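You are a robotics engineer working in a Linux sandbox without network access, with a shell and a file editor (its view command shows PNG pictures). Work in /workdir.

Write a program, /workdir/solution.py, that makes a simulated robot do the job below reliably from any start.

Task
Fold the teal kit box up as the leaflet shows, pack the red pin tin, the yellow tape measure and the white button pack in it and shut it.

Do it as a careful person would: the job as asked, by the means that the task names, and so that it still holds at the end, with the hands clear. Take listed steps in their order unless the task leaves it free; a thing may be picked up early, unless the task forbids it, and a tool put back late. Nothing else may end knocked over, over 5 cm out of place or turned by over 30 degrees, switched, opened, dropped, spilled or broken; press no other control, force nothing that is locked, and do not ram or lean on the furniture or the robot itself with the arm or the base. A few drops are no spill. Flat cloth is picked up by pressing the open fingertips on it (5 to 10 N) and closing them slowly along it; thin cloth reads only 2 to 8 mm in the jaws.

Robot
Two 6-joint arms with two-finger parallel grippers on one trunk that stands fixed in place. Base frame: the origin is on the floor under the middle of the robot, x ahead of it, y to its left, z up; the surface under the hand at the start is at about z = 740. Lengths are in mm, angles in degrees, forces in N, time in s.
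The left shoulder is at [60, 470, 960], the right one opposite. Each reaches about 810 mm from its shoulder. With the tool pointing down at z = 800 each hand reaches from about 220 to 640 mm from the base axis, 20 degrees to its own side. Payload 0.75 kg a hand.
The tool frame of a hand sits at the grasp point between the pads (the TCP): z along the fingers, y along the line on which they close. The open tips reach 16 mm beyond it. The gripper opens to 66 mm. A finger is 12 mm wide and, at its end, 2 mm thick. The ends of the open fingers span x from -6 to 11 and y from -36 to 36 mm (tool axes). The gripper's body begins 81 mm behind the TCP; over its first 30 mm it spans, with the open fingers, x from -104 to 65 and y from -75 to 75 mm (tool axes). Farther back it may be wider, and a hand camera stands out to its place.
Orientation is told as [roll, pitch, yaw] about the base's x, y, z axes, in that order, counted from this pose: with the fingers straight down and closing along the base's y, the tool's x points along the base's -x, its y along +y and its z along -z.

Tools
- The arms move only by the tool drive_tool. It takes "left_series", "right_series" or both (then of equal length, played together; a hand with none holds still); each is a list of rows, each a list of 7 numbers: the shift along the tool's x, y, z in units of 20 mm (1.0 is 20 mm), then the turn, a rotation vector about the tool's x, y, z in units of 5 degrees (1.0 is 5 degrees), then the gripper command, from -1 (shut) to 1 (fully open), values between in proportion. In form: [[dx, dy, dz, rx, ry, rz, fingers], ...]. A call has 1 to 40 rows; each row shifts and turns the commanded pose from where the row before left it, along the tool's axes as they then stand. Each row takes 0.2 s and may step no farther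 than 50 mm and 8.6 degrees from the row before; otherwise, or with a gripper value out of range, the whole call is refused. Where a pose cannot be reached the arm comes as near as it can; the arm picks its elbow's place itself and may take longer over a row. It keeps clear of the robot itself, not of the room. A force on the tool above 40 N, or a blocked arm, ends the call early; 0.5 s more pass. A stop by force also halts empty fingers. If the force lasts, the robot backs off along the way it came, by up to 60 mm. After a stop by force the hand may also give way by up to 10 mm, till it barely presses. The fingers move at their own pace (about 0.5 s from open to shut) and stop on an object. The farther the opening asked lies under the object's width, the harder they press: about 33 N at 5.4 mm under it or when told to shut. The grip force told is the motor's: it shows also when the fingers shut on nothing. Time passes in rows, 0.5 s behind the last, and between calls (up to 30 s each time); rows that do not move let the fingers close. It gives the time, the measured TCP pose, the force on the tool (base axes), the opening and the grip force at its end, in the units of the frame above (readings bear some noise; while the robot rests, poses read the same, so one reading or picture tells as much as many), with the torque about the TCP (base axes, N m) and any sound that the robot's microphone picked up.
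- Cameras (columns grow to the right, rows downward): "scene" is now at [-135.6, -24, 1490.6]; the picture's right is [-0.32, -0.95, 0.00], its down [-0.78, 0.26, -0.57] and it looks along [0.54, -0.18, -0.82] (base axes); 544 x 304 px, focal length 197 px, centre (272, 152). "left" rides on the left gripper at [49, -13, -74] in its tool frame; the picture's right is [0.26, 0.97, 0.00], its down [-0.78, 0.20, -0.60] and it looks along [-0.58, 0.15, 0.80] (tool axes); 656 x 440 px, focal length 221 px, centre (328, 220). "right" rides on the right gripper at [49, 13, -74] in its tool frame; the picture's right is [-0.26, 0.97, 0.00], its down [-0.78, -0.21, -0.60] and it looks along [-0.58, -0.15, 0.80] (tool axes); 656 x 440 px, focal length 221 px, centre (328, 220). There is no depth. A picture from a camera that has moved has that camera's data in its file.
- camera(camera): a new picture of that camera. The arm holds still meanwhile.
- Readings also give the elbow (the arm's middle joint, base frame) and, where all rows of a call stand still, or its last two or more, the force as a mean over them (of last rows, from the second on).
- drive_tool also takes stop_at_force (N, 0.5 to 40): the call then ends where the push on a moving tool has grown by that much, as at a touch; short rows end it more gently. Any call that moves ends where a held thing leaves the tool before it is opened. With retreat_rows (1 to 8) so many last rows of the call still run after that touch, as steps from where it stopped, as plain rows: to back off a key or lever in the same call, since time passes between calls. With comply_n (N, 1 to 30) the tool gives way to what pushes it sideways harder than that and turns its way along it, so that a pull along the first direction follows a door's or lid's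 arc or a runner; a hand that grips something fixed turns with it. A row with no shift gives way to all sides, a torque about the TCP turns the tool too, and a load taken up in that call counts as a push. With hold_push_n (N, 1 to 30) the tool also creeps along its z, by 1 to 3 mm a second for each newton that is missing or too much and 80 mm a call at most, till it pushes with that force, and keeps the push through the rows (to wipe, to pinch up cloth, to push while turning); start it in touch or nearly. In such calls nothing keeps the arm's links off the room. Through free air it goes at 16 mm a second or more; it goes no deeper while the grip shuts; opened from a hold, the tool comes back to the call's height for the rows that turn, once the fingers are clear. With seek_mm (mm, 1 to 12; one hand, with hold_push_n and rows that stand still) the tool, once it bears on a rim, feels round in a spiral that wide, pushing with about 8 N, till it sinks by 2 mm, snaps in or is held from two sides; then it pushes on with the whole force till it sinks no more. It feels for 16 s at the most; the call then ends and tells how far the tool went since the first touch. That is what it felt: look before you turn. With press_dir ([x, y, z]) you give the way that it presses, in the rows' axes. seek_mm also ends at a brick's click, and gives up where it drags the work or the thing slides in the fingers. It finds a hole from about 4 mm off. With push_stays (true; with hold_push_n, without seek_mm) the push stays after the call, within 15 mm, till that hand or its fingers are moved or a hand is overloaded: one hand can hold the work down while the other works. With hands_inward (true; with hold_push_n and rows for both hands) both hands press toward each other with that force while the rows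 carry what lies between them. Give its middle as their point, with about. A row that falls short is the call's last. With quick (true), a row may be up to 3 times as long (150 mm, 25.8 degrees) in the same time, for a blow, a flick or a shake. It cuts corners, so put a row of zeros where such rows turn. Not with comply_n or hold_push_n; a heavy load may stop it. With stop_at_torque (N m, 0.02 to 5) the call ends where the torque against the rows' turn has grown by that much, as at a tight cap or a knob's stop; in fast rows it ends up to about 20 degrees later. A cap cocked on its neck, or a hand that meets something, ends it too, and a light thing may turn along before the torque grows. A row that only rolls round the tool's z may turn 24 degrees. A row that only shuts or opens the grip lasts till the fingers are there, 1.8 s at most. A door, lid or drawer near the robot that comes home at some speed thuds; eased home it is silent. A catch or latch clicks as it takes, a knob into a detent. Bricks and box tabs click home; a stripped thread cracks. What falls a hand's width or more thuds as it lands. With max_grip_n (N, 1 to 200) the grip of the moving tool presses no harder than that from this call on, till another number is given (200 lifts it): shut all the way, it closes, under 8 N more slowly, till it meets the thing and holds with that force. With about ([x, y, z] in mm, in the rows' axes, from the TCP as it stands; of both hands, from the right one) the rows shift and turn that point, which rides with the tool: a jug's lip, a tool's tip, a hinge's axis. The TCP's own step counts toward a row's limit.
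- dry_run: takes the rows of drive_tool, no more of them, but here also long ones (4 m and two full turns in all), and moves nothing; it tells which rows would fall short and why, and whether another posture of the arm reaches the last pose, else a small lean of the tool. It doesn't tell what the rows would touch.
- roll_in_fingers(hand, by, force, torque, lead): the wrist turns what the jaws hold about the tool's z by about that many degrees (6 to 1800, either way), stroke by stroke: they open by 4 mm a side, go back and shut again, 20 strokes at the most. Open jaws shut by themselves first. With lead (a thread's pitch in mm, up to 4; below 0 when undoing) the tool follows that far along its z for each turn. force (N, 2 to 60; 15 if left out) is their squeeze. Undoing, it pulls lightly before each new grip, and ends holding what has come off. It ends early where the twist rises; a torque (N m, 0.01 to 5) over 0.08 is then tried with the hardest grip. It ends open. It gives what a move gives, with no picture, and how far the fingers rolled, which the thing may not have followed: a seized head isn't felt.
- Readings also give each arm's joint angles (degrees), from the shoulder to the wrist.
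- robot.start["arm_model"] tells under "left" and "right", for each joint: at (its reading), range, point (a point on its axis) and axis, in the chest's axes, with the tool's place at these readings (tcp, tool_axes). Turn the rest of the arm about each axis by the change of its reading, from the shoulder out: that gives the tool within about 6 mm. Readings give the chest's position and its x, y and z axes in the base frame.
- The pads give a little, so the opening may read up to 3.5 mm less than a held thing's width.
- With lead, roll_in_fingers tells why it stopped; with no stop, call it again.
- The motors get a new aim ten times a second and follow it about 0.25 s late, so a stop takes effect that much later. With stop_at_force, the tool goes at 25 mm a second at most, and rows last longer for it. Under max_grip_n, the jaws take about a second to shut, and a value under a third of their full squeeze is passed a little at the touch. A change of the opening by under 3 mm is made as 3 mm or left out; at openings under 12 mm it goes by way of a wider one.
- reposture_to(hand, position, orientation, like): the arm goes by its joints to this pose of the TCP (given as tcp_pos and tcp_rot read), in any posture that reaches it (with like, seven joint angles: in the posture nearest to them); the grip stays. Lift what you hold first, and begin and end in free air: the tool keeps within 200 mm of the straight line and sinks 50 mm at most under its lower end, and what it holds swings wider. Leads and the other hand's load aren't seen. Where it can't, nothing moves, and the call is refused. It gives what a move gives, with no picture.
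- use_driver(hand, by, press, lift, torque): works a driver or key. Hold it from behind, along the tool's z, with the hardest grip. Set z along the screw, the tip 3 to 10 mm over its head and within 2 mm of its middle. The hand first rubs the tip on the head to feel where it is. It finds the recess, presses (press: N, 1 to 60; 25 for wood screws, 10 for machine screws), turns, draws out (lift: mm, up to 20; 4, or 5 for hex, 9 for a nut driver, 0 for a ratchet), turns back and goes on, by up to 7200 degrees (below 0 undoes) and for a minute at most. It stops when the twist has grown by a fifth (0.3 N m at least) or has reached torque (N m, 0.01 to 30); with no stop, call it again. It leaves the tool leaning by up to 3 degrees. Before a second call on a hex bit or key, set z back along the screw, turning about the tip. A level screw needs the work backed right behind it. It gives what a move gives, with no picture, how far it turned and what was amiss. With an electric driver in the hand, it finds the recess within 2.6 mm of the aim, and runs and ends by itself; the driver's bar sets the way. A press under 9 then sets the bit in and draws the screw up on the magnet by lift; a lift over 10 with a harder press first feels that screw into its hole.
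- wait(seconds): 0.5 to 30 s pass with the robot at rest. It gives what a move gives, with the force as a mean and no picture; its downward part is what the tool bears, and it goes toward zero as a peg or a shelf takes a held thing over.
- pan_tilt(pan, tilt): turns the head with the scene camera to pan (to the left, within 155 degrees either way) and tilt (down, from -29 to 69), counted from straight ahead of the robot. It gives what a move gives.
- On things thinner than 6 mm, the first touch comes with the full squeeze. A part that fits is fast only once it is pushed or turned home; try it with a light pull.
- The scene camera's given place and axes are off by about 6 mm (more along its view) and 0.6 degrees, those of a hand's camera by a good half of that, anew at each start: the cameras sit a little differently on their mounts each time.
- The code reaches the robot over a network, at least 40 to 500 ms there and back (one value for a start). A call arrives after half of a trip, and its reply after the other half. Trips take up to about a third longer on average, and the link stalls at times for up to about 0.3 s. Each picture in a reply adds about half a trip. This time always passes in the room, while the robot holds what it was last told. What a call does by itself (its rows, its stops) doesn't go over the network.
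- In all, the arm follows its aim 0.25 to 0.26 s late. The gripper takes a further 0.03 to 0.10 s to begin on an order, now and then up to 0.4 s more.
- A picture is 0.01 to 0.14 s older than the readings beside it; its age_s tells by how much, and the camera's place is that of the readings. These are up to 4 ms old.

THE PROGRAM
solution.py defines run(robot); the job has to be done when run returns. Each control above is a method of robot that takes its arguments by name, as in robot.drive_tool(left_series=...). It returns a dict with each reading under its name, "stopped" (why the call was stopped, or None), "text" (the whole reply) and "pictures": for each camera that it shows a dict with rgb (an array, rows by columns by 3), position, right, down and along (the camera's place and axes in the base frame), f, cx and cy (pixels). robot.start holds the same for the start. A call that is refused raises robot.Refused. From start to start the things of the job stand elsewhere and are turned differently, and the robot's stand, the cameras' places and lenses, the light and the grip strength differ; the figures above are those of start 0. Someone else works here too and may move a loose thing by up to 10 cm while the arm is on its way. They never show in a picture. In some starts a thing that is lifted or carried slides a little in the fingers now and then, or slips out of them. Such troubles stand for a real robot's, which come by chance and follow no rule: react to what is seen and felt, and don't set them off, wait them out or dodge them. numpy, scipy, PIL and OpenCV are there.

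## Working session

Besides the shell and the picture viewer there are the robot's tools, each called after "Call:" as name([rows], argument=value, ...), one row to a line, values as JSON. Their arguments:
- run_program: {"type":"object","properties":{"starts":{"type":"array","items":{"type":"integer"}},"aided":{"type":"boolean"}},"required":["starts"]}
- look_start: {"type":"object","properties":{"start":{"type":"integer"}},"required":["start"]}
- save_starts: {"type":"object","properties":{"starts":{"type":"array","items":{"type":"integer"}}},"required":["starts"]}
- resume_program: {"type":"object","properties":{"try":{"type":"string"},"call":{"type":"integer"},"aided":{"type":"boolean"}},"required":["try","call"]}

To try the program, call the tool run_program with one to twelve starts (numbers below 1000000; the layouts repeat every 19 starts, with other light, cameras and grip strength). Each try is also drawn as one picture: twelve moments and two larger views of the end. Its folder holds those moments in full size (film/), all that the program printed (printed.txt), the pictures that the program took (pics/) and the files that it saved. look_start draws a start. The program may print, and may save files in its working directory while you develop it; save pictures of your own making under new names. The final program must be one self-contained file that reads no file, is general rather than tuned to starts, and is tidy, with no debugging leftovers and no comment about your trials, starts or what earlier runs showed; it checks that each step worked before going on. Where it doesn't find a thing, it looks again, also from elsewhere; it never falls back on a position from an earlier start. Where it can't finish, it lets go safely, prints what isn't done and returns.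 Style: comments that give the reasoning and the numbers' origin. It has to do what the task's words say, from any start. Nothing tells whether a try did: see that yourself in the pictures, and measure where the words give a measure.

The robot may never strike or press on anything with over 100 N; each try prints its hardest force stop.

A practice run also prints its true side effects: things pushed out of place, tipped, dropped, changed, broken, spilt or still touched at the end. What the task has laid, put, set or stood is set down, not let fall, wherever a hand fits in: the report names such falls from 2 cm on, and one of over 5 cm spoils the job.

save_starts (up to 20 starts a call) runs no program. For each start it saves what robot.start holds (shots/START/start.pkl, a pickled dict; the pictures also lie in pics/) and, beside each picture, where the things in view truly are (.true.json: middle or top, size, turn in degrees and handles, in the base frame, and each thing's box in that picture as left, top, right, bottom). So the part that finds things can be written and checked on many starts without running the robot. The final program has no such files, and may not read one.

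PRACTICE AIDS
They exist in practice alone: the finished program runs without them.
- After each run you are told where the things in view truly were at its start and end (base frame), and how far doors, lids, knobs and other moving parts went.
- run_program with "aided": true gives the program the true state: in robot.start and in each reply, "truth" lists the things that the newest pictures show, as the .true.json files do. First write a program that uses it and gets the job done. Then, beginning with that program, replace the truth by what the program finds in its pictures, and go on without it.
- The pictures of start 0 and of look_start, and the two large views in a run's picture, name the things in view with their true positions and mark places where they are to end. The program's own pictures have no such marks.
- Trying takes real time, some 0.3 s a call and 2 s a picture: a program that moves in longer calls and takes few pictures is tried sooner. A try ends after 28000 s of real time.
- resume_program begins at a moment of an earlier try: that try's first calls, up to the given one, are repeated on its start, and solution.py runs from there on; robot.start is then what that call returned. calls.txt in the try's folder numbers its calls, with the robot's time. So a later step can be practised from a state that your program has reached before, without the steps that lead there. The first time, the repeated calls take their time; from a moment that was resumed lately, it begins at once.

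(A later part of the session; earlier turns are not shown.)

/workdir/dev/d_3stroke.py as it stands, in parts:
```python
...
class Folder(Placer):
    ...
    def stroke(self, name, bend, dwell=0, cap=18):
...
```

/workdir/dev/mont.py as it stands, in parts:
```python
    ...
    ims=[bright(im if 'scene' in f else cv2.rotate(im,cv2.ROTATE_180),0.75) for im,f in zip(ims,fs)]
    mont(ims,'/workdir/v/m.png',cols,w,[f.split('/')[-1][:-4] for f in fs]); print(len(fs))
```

Call:
run_program(starts=[0,1,2,3,4,5])

```text
start 0: the program ran to its end; ended at 33 s after 9 calls; force stops 0; side effects: none; picture: runs/031_start0/film.png
truly, at the start (base frame, mm): teal kit box middle [278.0, 157.0, 741.0], turned 0.0 degrees; red pin tin middle [386.0, -134.0, 759.0], turned -176.0 degrees; teal kit box inside top [278.0, 159.0, 743.0], turned 0.0 degrees; yellow tape measure middle [388.0, -224.0, 758.0], turned 161.0 degrees; white button pack middle [389.0, -314.0, 759.0], turned 177.0 degrees; teal kit box right front ear middle [392.0, 55.0, 741.0], turned to -0.0 degrees (shut 90.0, open 0.0); teal kit box front wall middle [278.0, 55.0, 741.0], turned to -0.0 degrees (shut 90.0, open 0.0); teal kit box right side middle [392.0, 157.0, 741.0], turned to 0.0 degrees (shut 90.0, open 0.0); teal kit box wall top middle [278.0, 26.0, 741.0], turned to -0.0 degrees (shut 90.0, open 0.0); notions board middle [388.0, -224.0, 744.0], turned -179.0 degrees; teal kit box inner wall middle [278.0, -3.0, 741.0], turned to -0.0 degrees (shut 90.0, open 0.0); box leaflet middle [583.0, 127.0, 873.0], turned -91.0 degrees; teal kit box right back ear middle [392.0, 259.0, 741.0], turned to 0.0 degrees (shut 90.0, open 0.0); teal kit box back wall middle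 [278.0, 259.0, 741.0], turned to -0.0 degrees (shut 90.0, open 0.0); teal kit box left side middle [163.0, 157.0, 741.0], turned to 0.0 degrees (shut 90.0, open 0.0); teal kit box left back ear middle [163.0, 259.0, 741.0], turned to 0.0 degrees (shut 90.0, open 0.0)
truly, at the end (base frame, mm): teal kit box middle [278.0, 157.0, 741.0], turned 0.0 degrees; red pin tin middle [386.0, -134.0, 759.0], turned -176.0 degrees; teal kit box inside top [278.0, 159.0, 743.0], turned 0.0 degrees; yellow tape measure middle [388.0, -224.0, 758.0], turned 161.0 degrees; white button pack middle [389.0, -314.0, 759.0], turned 177.0 degrees; teal kit box right front ear middle [392.0, 55.0, 741.0], turned to -0.0 degrees (shut 90.0, open 0.0); teal kit box front wall middle [278.0, 55.0, 741.0], turned to -0.0 degrees (shut 90.0, open 0.0); teal kit box right side middle [392.0, 157.0, 741.0], turned to 0.0 degrees (shut 90.0, open 0.0); teal kit box wall top middle [278.0, 26.0, 741.0], turned to -0.0 degrees (shut 90.0, open 0.0); teal kit box inner wall middle [278.0, -3.0, 741.0], turned to -0.0 degrees (shut 90.0, open 0.0); notions board middle [388.0, -224.0, 744.0], turned -179.0 degrees; box leaflet middle [583.0, 127.0, 873.0], turned -91.0 degrees; teal kit box right back ear middle [392.0, 259.0, 741.0], turned to 0.0 degrees (shut 90.0, open 0.0); teal kit box back wall middle [278.0, 259.0, 741.0], turned to -0.0 degrees (shut 90.0, open 0.0); teal kit box left side middle [163.0, 157.0, 741.0], turned to 0.0 degrees (shut 90.0, open 0.0); teal kit box left back ear middle [163.0, 259.0, 741.0], turned to 0.0 degrees (shut 90.0, open 0.0)
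truly, parts that move: teal kit box right front ear turns from 90 (shut) to 0 (open) degrees: -0 at the start, -0 to -0 on the way, -0 at the end; teal kit box front wall turns from 90 (shut) to 0 (open) degrees: -0 at the start, -0 to -0 on the way, -0 at the end; teal kit box right side turns from 90 (shut) to 0 (open) degrees: 0 at the start, 0 to 0 on the way, 0 at the end; teal kit box wall top turns from 90 (shut) to 0 (open) degrees: -0 at the start, -0 to -0 on the way, -0 at the end; teal kit box inner wall turns from 90 (shut) to 0 (open) degrees: -0 at the start, -0 to -0 on the way, -0 at the end; teal kit box right back ear turns from 90 (shut) to 0 (open) degrees: 0 at the start, 0 to 0 on the way, 0 at the end; teal kit box back wall turns from 90 (shut) to 0 (open) degrees: -0 at the start, -0 to -0 on the way, -0 at the end; teal kit box left side turns from 90 (shut) to 0 (open) degrees: 0 at the start, 0 to 0 on the way, 0 at the end

start 1: the program ran to its end; ended at 34 s after 9 calls; force stops 0; side effects: none; picture: runs/031_start1/film.png
truly, at the start (base frame, mm): teal kit box middle [302.0, 161.0, 741.0], turned 16.0 degrees; red pin tin middle [383.0, -234.0, 759.0], turned -62.0 degrees; teal kit box inside top [301.0, 163.0, 743.0], turned 16.0 degrees; yellow tape measure middle [465.0, -196.0, 758.0], turned -85.0 degrees; white button pack middle [546.0, -157.0, 759.0], turned -69.0 degrees; teal kit box right side middle [412.0, 193.0, 741.0], turned to 0.0 degrees (shut 90.0, open 0.0); box leaflet middle [563.0, 160.0, 873.0], turned -91.0 degrees; teal kit box right back ear middle [384.0, 291.0, 741.0], turned to 0.0 degrees (shut 90.0, open 0.0); teal kit box right front ear middle [440.0, 94.0, 741.0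], turned to -0.0 degrees (shut 90.0, open 0.0); notions board middle [465.0, -196.0, 744.0], turned -65.0 degrees; teal kit box back wall middle [274.0, 260.0, 741.0], turned to -0.0 degrees (shut 90.0, open 0.0); teal kit box front wall middle [330.0, 63.0, 741.0], turned to -0.0 degrees (shut 90.0, open 0.0); teal kit box wall top middle [338.0, 35.0, 741.0], turned to -0.0 degrees (shut 90.0, open 0.0); teal kit box inner wall middle [346.0, 8.0, 741.0], turned to -0.0 degrees (shut 90.0, open 0.0); teal kit box left side middle [192.0, 130.0, 741.0], turned to 0.0 degrees (shut 90.0, open 0.0); teal kit box right lid wing middle [346.0, 385.0, 741.0], turned to 0.0 degrees (shut 90.0, open 0.0)
truly, at the end (base frame, mm): teal kit box middle [302.0, 161.0, 741.0], turned 16.0 degrees; red pin tin middle [383.0, -234.0, 759.0], turned -62.0 degrees; teal kit box inside top [301.0, 163.0, 743.0], turned 16.0 degrees; yellow tape measure middle [465.0, -196.0, 758.0], turned -85.0 degrees; white button pack middle [546.0, -157.0, 759.0], turned -69.0 degrees; teal kit box right side middle [412.0, 193.0, 741.0], turned to 0.0 degrees (shut 90.0, open 0.0); box leaflet middle [563.0, 160.0, 873.0], turned -91.0 degrees; teal kit box right back ear middle [384.0, 291.0, 741.0], turned to 0.0 degrees (shut 90.0, open 0.0); teal kit box right front ear middle [440.0, 94.0, 741.0], turned to -0.0 degrees (shut 90.0, open 0.0); teal kit box back wall middle [274.0, 260.0, 741.0], turned to -0.0 degrees (shut 90.0, open 0.0); teal kit box front wall middle [330.0, 63.0, 741.0], turned to -0.0 degrees (shut 90.0, open 0.0); notions board middle [465.0, -196.0, 744.0], turned -65.0 degrees; teal kit box wall top middle [338.0, 35.0, 741.0], turned to -0.0 degrees (shut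 90.0, open 0.0); teal kit box inner wall middle [346.0, 8.0, 741.0], turned to -0.0 degrees (shut 90.0, open 0.0); teal kit box left side middle [192.0, 130.0, 741.0], turned to 0.0 degrees (shut 90.0, open 0.0); teal kit box right lid wing middle [346.0, 385.0, 741.0], turned to 0.0 degrees (shut 90.0, open 0.0)
truly, parts that move: teal kit box right side turns from 90 (shut) to 0 (open) degrees: 0 at the start, 0 to 0 on the way, 0 at the end; teal kit box right back ear turns from 90 (shut) to 0 (open) degrees: 0 at the start, 0 to 0 on the way, 0 at the end; teal kit box right front ear turns from 90 (shut) to 0 (open) degrees: -0 at the start, -0 to -0 on the way, -0 at the end; teal kit box back wall turns from 90 (shut) to 0 (open) degrees: -0 at the start, -0 to -0 on the way, -0 at the end; teal kit box front wall turns from 90 (shut) to 0 (open) degrees: -0 at the start, -0 to -0 on the way, -0 at the end; teal kit box wall top turns from 90 (shut) to 0 (open) degrees: -0 at the start, -0 to -0 on the way, -0 at the end; teal kit box inner wall turns from 90 (shut) to 0 (open) degrees: -0 at the start, -0 to -0 on the way, -0 at the end; teal kit box left side turns from 90 (shut) to 0 (open) degrees: 0 at the start, 0 to 0 on the way, 0 at the end

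start 2: the program ran to its end; ended at 35 s after 9 calls; force stops 0; side effects: none; picture: runs/031_start2/film.png
truly, at the start (base frame, mm): teal kit box middle [453.0, 83.0, 741.0], turned 5.0 degrees; red pin tin middle [450.0, -206.0, 759.0], turned -103.0 degrees; teal kit box inside top [453.0, 85.0, 743.0], turned 5.0 degrees; yellow tape measure middle [537.0, -230.0, 758.0], turned -126.0 degrees; white button pack middle [624.0, -255.0, 759.0], turned -110.0 degrees; teal kit box left side middle [339.0, 73.0, 741.0], turned to 0.0 degrees (shut 90.0, open 0.0); teal kit box left back ear middle [330.0, 174.0, 741.0], turned to 0.0 degrees (shut 90.0, open 0.0); teal kit box back wall middle [444.0, 185.0, 741.0], turned to -0.0 degrees (shut 90.0, open 0.0); teal kit box left front ear middle [348.0, -29.0, 741.0], turned to -0.0 degrees (shut 90.0, open 0.0); teal kit box left lid wing middle [332.0, 276.0, 741.0], turned to 0.0 degrees (shut 90.0, open 0.0); teal kit box front wall middle [462.0, -19.0, 741.0], turned to -0.0 degrees (shut 90.0, open 0.0); teal kit box lid middle [435.0, 282.0, 741.0], turned to 0.0 degrees (shut 90.0, open 0.0); teal kit box wall top middle [464.0, -47.0, 741.0], turned to -0.0 degrees (shut 90.0, open 0.0); teal kit box inner wall middle [467.0, -76.0, 741.0], turned to -0.0 degrees (shut 90.0, open 0.0); teal kit box right side middle [567.0, 93.0, 741.0], turned to 0.0 degrees (shut 90.0, open 0.0); teal kit box right back ear middle [558.0, 195.0, 741.0], turned to 0.0 degrees (shut 90.0, open 0.0)
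truly, at the end (base frame, mm): teal kit box middle [453.0, 83.0, 741.0], turned 5.0 degrees; red pin tin middle [450.0, -206.0, 759.0], turned -103.0 degrees; teal kit box inside top [453.0, 85.0, 743.0], turned 5.0 degrees; yellow tape measure middle [537.0, -230.0, 758.0], turned -126.0 degrees; white button pack middle [624.0, -255.0, 759.0], turned -110.0 degrees; teal kit box left side middle [339.0, 73.0, 741.0], turned to 0.0 degrees (shut 90.0, open 0.0); teal kit box left back ear middle [330.0, 174.0, 741.0], turned to 0.0 degrees (shut 90.0, open 0.0); teal kit box back wall middle [444.0, 185.0, 741.0], turned to -0.0 degrees (shut 90.0, open 0.0); teal kit box left front ear middle [348.0, -29.0, 741.0], turned to -0.0 degrees (shut 90.0, open 0.0); teal kit box left lid wing middle [332.0, 276.0, 741.0], turned to 0.0 degrees (shut 90.0, open 0.0); teal kit box front wall middle [462.0, -19.0, 741.0], turned to -0.0 degrees (shut 90.0, open 0.0); teal kit box lid middle [435.0, 282.0, 741.0], turned to 0.0 degrees (shut 90.0, open 0.0); teal kit box wall top middle [464.0, -47.0, 741.0], turned to -0.0 degrees (shut 90.0, open 0.0); teal kit box inner wall middle [467.0, -76.0, 741.0], turned to -0.0 degrees (shut 90.0, open 0.0); teal kit box right side middle [567.0, 93.0, 741.0], turned to 0.0 degrees (shut 90.0, open 0.0); teal kit box right back ear middle [558.0, 195.0, 741.0], turned to 0.0 degrees (shut 90.0, open 0.0)
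truly, parts that move: teal kit box left side turns from 90 (shut) to 0 (open) degrees: 0 at the start, 0 to 0 on the way, 0 at the end; teal kit box left back ear turns from 90 (shut) to 0 (open) degrees: 0 at the start, 0 to 0 on the way, 0 at the end; teal kit box back wall turns from 90 (shut) to 0 (open) degrees: -0 at the start, -0 to -0 on the way, -0 at the end; teal kit box left front ear turns from 90 (shut) to 0 (open) degrees: -0 at the start, -0 to -0 on the way, -0 at the end; teal kit box left lid wing turns from 90 (shut) to 0 (open) degrees: 0 at the start, 0 to 0 on the way, 0 at the end; teal kit box front wall turns from 90 (shut) to 0 (open) degrees: -0 at the start, -0 to -0 on the way, -0 at the end; teal kit box lid turns from 90 (shut) to 0 (open) degrees: 0 at the start, 0 to 0 on the way, 0 at the end; teal kit box wall top turns from 90 (shut) to 0 (open) degrees: -0 at the start, -0 to -0 on the way, -0 at the end

start 3: the program ran to its end; ended at 34 s after 9 calls; force stops 0; side effects: none; picture: runs/031_start3/film.png
truly, at the start (base frame, mm): teal kit box middle [343.0, 57.0, 741.0], turned 18.0 degrees; red pin tin middle [393.0, -222.0, 759.0], turned -77.0 degrees; teal kit box inside top [342.0, 59.0, 743.0], turned 18.0 degrees; yellow tape measure middle [481.0, -206.0, 758.0], turned -100.0 degrees; white button pack middle [570.0, -191.0, 759.0], turned -84.0 degrees; teal kit box back wall middle [311.0, 154.0, 741.0], turned to -0.0 degrees (shut 90.0, open 0.0); teal kit box right side middle [452.0, 92.0, 741.0], turned to 0.0 degrees (shut 90.0, open 0.0); teal kit box right back ear middle [421.0, 189.0, 741.0], turned to 0.0 degrees (shut 90.0, open 0.0); teal kit box left side middle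 [233.0, 22.0, 741.0], turned to 0.0 degrees (shut 90.0, open 0.0); teal kit box left back ear middle [203.0, 119.0, 741.0], turned to 0.0 degrees (shut 90.0, open 0.0); notions board middle [481.0, -206.0, 744.0], turned -80.0 degrees; teal kit box front wall middle [374.0, -40.0, 741.0], turned to -0.0 degrees (shut 90.0, open 0.0); teal kit box lid middle [282.0, 247.0, 741.0], turned to 0.0 degrees (shut 90.0, open 0.0); teal kit box wall top middle [382.0, -68.0, 741.0], turned to -0.0 degrees (shut 90.0, open 0.0); teal kit box right lid wing middle [380.0, 281.0, 741.0], turned to 0.0 degrees (shut 90.0, open 0.0); teal kit box right front ear middle [483.0, -6.0, 741.0], turned to -0.0 degrees (shut 90.0, open 0.0)
truly, at the end (base frame, mm): teal kit box middle [343.0, 57.0, 741.0], turned 18.0 degrees; red pin tin middle [393.0, -222.0, 759.0], turned -77.0 degrees; teal kit box inside top [342.0, 59.0, 743.0], turned 18.0 degrees; yellow tape measure middle [481.0, -206.0, 758.0], turned -100.0 degrees; white button pack middle [570.0, -191.0, 759.0], turned -84.0 degrees; teal kit box back wall middle [311.0, 154.0, 741.0], turned to -0.0 degrees (shut 90.0, open 0.0); teal kit box right side middle [452.0, 92.0, 741.0], turned to 0.0 degrees (shut 90.0, open 0.0); teal kit box right back ear middle [421.0, 189.0, 741.0], turned to 0.0 degrees (shut 90.0, open 0.0); teal kit box left side middle [233.0, 22.0, 741.0], turned to 0.0 degrees (shut 90.0, open 0.0); teal kit box left back ear middle [203.0, 119.0, 741.0], turned to 0.0 degrees (shut 90.0, open 0.0); teal kit box front wall middle [374.0, -40.0, 741.0], turned to -0.0 degrees (shut 90.0, open 0.0); teal kit box lid middle [282.0, 247.0, 741.0], turned to 0.0 degrees (shut 90.0, open 0.0); notions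 board middle [481.0, -206.0, 744.0], turned -80.0 degrees; teal kit box wall top middle [382.0, -68.0, 741.0], turned to -0.0 degrees (shut 90.0, open 0.0); teal kit box right lid wing middle [380.0, 281.0, 741.0], turned to 0.0 degrees (shut 90.0, open 0.0); teal kit box right front ear middle [483.0, -6.0, 741.0], turned to -0.0 degrees (shut 90.0, open 0.0)
truly, parts that move: teal kit box back wall turns from 90 (shut) to 0 (open) degrees: -0 at the start, -0 to -0 on the way, -0 at the end; teal kit box right side turns from 90 (shut) to 0 (open) degrees: 0 at the start, 0 to 0 on the way, 0 at the end; teal kit box right back ear turns from 90 (shut) to 0 (open) degrees: 0 at the start, 0 to 0 on the way, 0 at the end; teal kit box left side turns from 90 (shut) to 0 (open) degrees: 0 at the start, 0 to 0 on the way, 0 at the end; teal kit box left back ear turns from 90 (shut) to 0 (open) degrees: 0 at the start, 0 to 0 on the way, 0 at the end; teal kit box front wall turns from 90 (shut) to 0 (open) degrees: -0 at the start, -0 to -0 on the way, -0 at the end; teal kit box lid turns from 90 (shut) to 0 (open) degrees: 0 at the start, 0 to 0 on the way, 0 at the end; teal kit box wall top turns from 90 (shut) to 0 (open) degrees: -0 at the start, -0 to -0 on the way, -0 at the end

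start 4: the program ran to its end; ended at 33 s after 9 calls; force stops 0; side effects: none; picture: runs/031_start4/film.png
truly, at the start (base frame, mm): teal kit box middle [300.0, 7.0, 741.0], turned 25.0 degrees; red pin tin middle [548.0, -260.0, 759.0], turned 88.0 degrees; teal kit box inside top [300.0, 9.0, 743.0], turned 25.0 degrees; yellow tape measure middle [458.0, -253.0, 758.0], turned 65.0 degrees; white button pack middle [369.0, -245.0, 759.0], turned 81.0 degrees; teal kit box right side middle [404.0, 56.0, 741.0], turned to -0.0 degrees (shut 90.0, open 0.0); teal kit box right back ear middle [360.0, 148.0, 741.0], turned to 0.0 degrees (shut 90.0, open 0.0); teal kit box back wall middle [257.0, 99.0, 741.0], turned to -0.0 degrees (shut 90.0, open 0.0); box leaflet middle [565.0, 112.0, 873.0], turned -87.0 degrees; teal kit box right front ear middle [448.0, -36.0, 741.0], turned to -0.0 degrees (shut 90.0, open 0.0); teal kit box front wall middle [344.0, -85.0, 741.0], turned to -0.0 degrees (shut 90.0, open 0.0); teal kit box wall top middle [357.0, -111.0, 741.0], turned to -0.0 degrees (shut 90.0, open 0.0); teal kit box left side middle [197.0, -42.0, 741.0], turned to 0.0 degrees (shut 90.0, open 0.0); teal kit box right lid wing middle [307.0, 234.0, 741.0], turned to 0.0 degrees (shut 90.0, open 0.0); teal kit box lid middle [215.0, 187.0, 741.0], turned to -0.0 degrees (shut 90.0, open 0.0); teal kit box inner wall middle [369.0, -137.0, 741.0], turned to -0.0 degrees (shut 90.0, open 0.0)
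truly, at the end (base frame, mm): teal kit box middle [300.0, 7.0, 741.0], turned 25.0 degrees; red pin tin middle [548.0, -260.0, 759.0], turned 88.0 degrees; teal kit box inside top [300.0, 9.0, 743.0], turned 25.0 degrees; yellow tape measure middle [458.0, -253.0, 758.0], turned 65.0 degrees; white button pack middle [369.0, -245.0, 759.0], turned 81.0 degrees; teal kit box right side middle [404.0, 56.0, 741.0], turned to -0.0 degrees (shut 90.0, open 0.0); teal kit box right back ear middle [360.0, 148.0, 741.0], turned to 0.0 degrees (shut 90.0, open 0.0); teal kit box back wall middle [257.0, 99.0, 741.0], turned to -0.0 degrees (shut 90.0, open 0.0); teal kit box right front ear middle [448.0, -36.0, 741.0], turned to -0.0 degrees (shut 90.0, open 0.0); teal kit box front wall middle [344.0, -85.0, 741.0], turned to -0.0 degrees (shut 90.0, open 0.0); box leaflet middle [565.0, 112.0, 873.0], turned -87.0 degrees; teal kit box wall top middle [357.0, -111.0, 741.0], turned to -0.0 degrees (shut 90.0, open 0.0); teal kit box left side middle [197.0, -42.0, 741.0], turned to 0.0 degrees (shut 90.0, open 0.0); teal kit box right lid wing middle [307.0, 234.0, 741.0], turned to 0.0 degrees (shut 90.0, open 0.0); teal kit box lid middle [215.0, 187.0, 741.0], turned to -0.0 degrees (shut 90.0, open 0.0); teal kit box inner wall middle [369.0, -137.0, 741.0], turned to -0.0 degrees (shut 90.0, open 0.0)
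truly, parts that move: teal kit box right side turns from 90 (shut) to 0 (open) degrees: -0 at the start, -0 to -0 on the way, -0 at the end; teal kit box right back ear turns from 90 (shut) to 0 (open) degrees: 0 at the start, 0 to 0 on the way, 0 at the end; teal kit box back wall turns from 90 (shut) to 0 (open) degrees: -0 at the start, -0 to -0 on the way, -0 at the end; teal kit box right front ear turns from 90 (shut) to 0 (open) degrees: -0 at the start, -0 to -0 on the way, -0 at the end; teal kit box front wall turns from 90 (shut) to 0 (open) degrees: -0 at the start, -0 to -0 on the way, -0 at the end; teal kit box wall top turns from 90 (shut) to 0 (open) degrees: -0 at the start, -0 to -0 on the way, -0 at the end; teal kit box left side turns from 90 (shut) to 0 (open) degrees: 0 at the start, 0 to 0 on the way, 0 at the end; teal kit box right lid wing turns from 90 (shut) to 0 (open) degrees: 0 at the start, 0 to 0 on the way, 0 at the end

start 5: the program ran to its end; ended at 33 s after 9 calls; force stops 0; side effects: none; picture: runs/031_start5/film.png
truly, at the start (base frame, mm): teal kit box middle [403.0, 144.0, 741.0], turned -7.0 degrees; red pin tin middle [632.0, -187.0, 759.0], turned 81.0 degrees; teal kit box inside top [403.0, 146.0, 743.0], turned -7.0 degrees; yellow tape measure middle [544.0, -169.0, 758.0], turned 58.0 degrees; white button pack middle [456.0, -151.0, 759.0], turned 74.0 degrees; teal kit box left side middle [289.0, 159.0, 741.0], turned to 0.0 degrees (shut 90.0, open 0.0); teal kit box left front ear middle [276.0, 57.0, 741.0], turned to -0.0 degrees (shut 90.0, open 0.0); teal kit box front wall middle [390.0, 43.0, 741.0], turned to -0.0 degrees (shut 90.0, open 0.0); teal kit box left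 back ear middle [302.0, 260.0, 741.0], turned to 0.0 degrees (shut 90.0, open 0.0); teal kit box back wall middle [416.0, 245.0, 741.0], turned to -0.0 degrees (shut 90.0, open 0.0); teal kit box wall top middle [386.0, 14.0, 741.0], turned to -0.0 degrees (shut 90.0, open 0.0); teal kit box inner wall middle [382.0, -14.0, 741.0], turned to -0.0 degrees (shut 90.0, open 0.0); teal kit box right side middle [516.0, 129.0, 741.0], turned to 0.0 degrees (shut 90.0, open 0.0); teal kit box right front ear middle [503.0, 28.0, 741.0], turned to -0.0 degrees (shut 90.0, open 0.0); teal kit box left lid wing middle [326.0, 358.0, 741.0], turned to 0.0 degrees (shut 90.0, open 0.0); teal kit box right back ear middle [529.0, 230.0, 741.0], turned to 0.0 degrees (shut 90.0, open 0.0)
truly, at the end (base frame, mm): teal kit box middle [403.0, 144.0, 741.0], turned -7.0 degrees; red pin tin middle [632.0, -187.0, 759.0], turned 81.0 degrees; teal kit box inside top [403.0, 146.0, 743.0], turned -7.0 degrees; yellow tape measure middle [544.0, -169.0, 758.0], turned 58.0 degrees; white button pack middle [456.0, -151.0, 759.0], turned 74.0 degrees; teal kit box left side middle [289.0, 159.0, 741.0], turned to 0.0 degrees (shut 90.0, open 0.0); teal kit box left front ear middle [276.0, 57.0, 741.0], turned to -0.0 degrees (shut 90.0, open 0.0); teal kit box front wall middle [390.0, 43.0, 741.0], turned to -0.0 degrees (shut 90.0, open 0.0); teal kit box left back ear middle [302.0, 260.0, 741.0], turned to 0.0 degrees (shut 90.0, open 0.0); teal kit box back wall middle [416.0, 245.0, 741.0], turned to -0.0 degrees (shut 90.0, open 0.0); teal kit box wall top middle [386.0, 14.0, 741.0], turned to -0.0 degrees (shut 90.0, open 0.0); teal kit box inner wall middle [382.0, -14.0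, 741.0], turned to -0.0 degrees (shut 90.0, open 0.0); teal kit box right side middle [516.0, 129.0, 741.0], turned to 0.0 degrees (shut 90.0, open 0.0); teal kit box right front ear middle [503.0, 28.0, 741.0], turned to -0.0 degrees (shut 90.0, open 0.0); teal kit box left lid wing middle [326.0, 358.0, 741.0], turned to 0.0 degrees (shut 90.0, open 0.0); teal kit box right back ear middle [529.0, 230.0, 741.0], turned to 0.0 degrees (shut 90.0, open 0.0)
truly, parts that move: teal kit box left side turns from 90 (shut) to 0 (open) degrees: 0 at the start, 0 to 0 on the way, 0 at the end; teal kit box left front ear turns from 90 (shut) to 0 (open) degrees: -0 at the start, -0 to -0 on the way, -0 at the end; teal kit box front wall turns from 90 (shut) to 0 (open) degrees: -0 at the start, -0 to -0 on the way, -0 at the end; teal kit box left back ear turns from 90 (shut) to 0 (open) degrees: 0 at the start, 0 to 0 on the way, 0 at the end; teal kit box back wall turns from 90 (shut) to 0 (open) degrees: -0 at the start, -0 to -0 on the way, -0 at the end; teal kit box wall top turns from 90 (shut) to 0 (open) degrees: -0 at the start, -0 to -0 on the way, -0 at the end; teal kit box inner wall turns from 90 (shut) to 0 (open) degrees: -0 at the start, -0 to -0 on the way, -0 at the end; teal kit box right side turns from 90 (shut) to 0 (open) degrees: 0 at the start, 0 to 0 on the way, 0 at the end
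```

```bash
cd /workdir; for d in $(ls -d runs/03[1-9]*); do echo $d $(cat $d/log.txt) $(stat -c %y $d/film.png); done
```

```text
runs/031_start0 5013.7 [41.0, 16.0, 8.5, 0.9, 0.7] 1970-01-01 00:00:00.000000000 +0000
runs/031_start1 5010.8 [41.1, 17.2, 9.8, 1.3, 1.1] 1970-01-01 00:00:00.000000000 +0000
runs/031_start2 4979.9 [41.9, 21.1, 13.4, 1.5, 1.5] 1970-01-01 00:00:00.000000000 +0000
runs/031_start3 4980.3 [44.1, 19.2, 9.7, 1.2, 1.0] 1970-01-01 00:00:00.000000000 +0000
runs/031_start4 4981.4 [45.1, 19.8, 10.8, 1.1, 0.8] 1970-01-01 00:00:00.000000000 +0000
runs/031_start5 4981.1 [43.1, 19.8, 9.3, 1.2, 0.7] 1970-01-01 00:00:00.000000000 +0000
```

```bash
cd /workdir/dev
python3 - <<'EOF'
import cv2, numpy as np, glob
from mont import mont
fs=[f'/workdir/shots/{i}/pics/000_scene.png' for i in range(19)]
import os; print(os.listdir('/workdir/shots/0'), os.listdir('/workdir/shots/0/pics'))
fs=[glob.glob(f'/workdir/shots/{i}/pics/*scene.png')[0] for i in range(19)]
ims=[cv2.imread(f) for f in fs]; print([i.shape[:2] for i in ims])
L=[cv2.resize(i,(480,270),interpolation=cv2.INTER_AREA) for i in ims]+[np.zeros((270,480,3),np.uint8)]
for k,im in enumerate(L): cv2.putText(im,str(k),(4,18),0,0.6,(0,255,255),2)
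cv2.imwrite('/workdir/v/m.png',np.vstack([np.hstack(L[i:i+4]) for i in range(0,20,4)]))
EOF
```

```text
['start.pkl', 'pics'] ['000_scene.png', '000_left.json', '000_left.png', '000_scene.json', '000_scene.true.json', '000_right.true.json', '000_right.png', '000_left.true.json', '000_right.json']
[(304, 544), (304, 544), (304, 544), (304, 544), (304, 544), (304, 544), (304, 544), (304, 544), (304, 544), (304, 544), (304, 544), (304, 544), (304, 544), (304, 544), (304, 544), (304, 544), (304, 544), (304, 544), (304, 544)]
```

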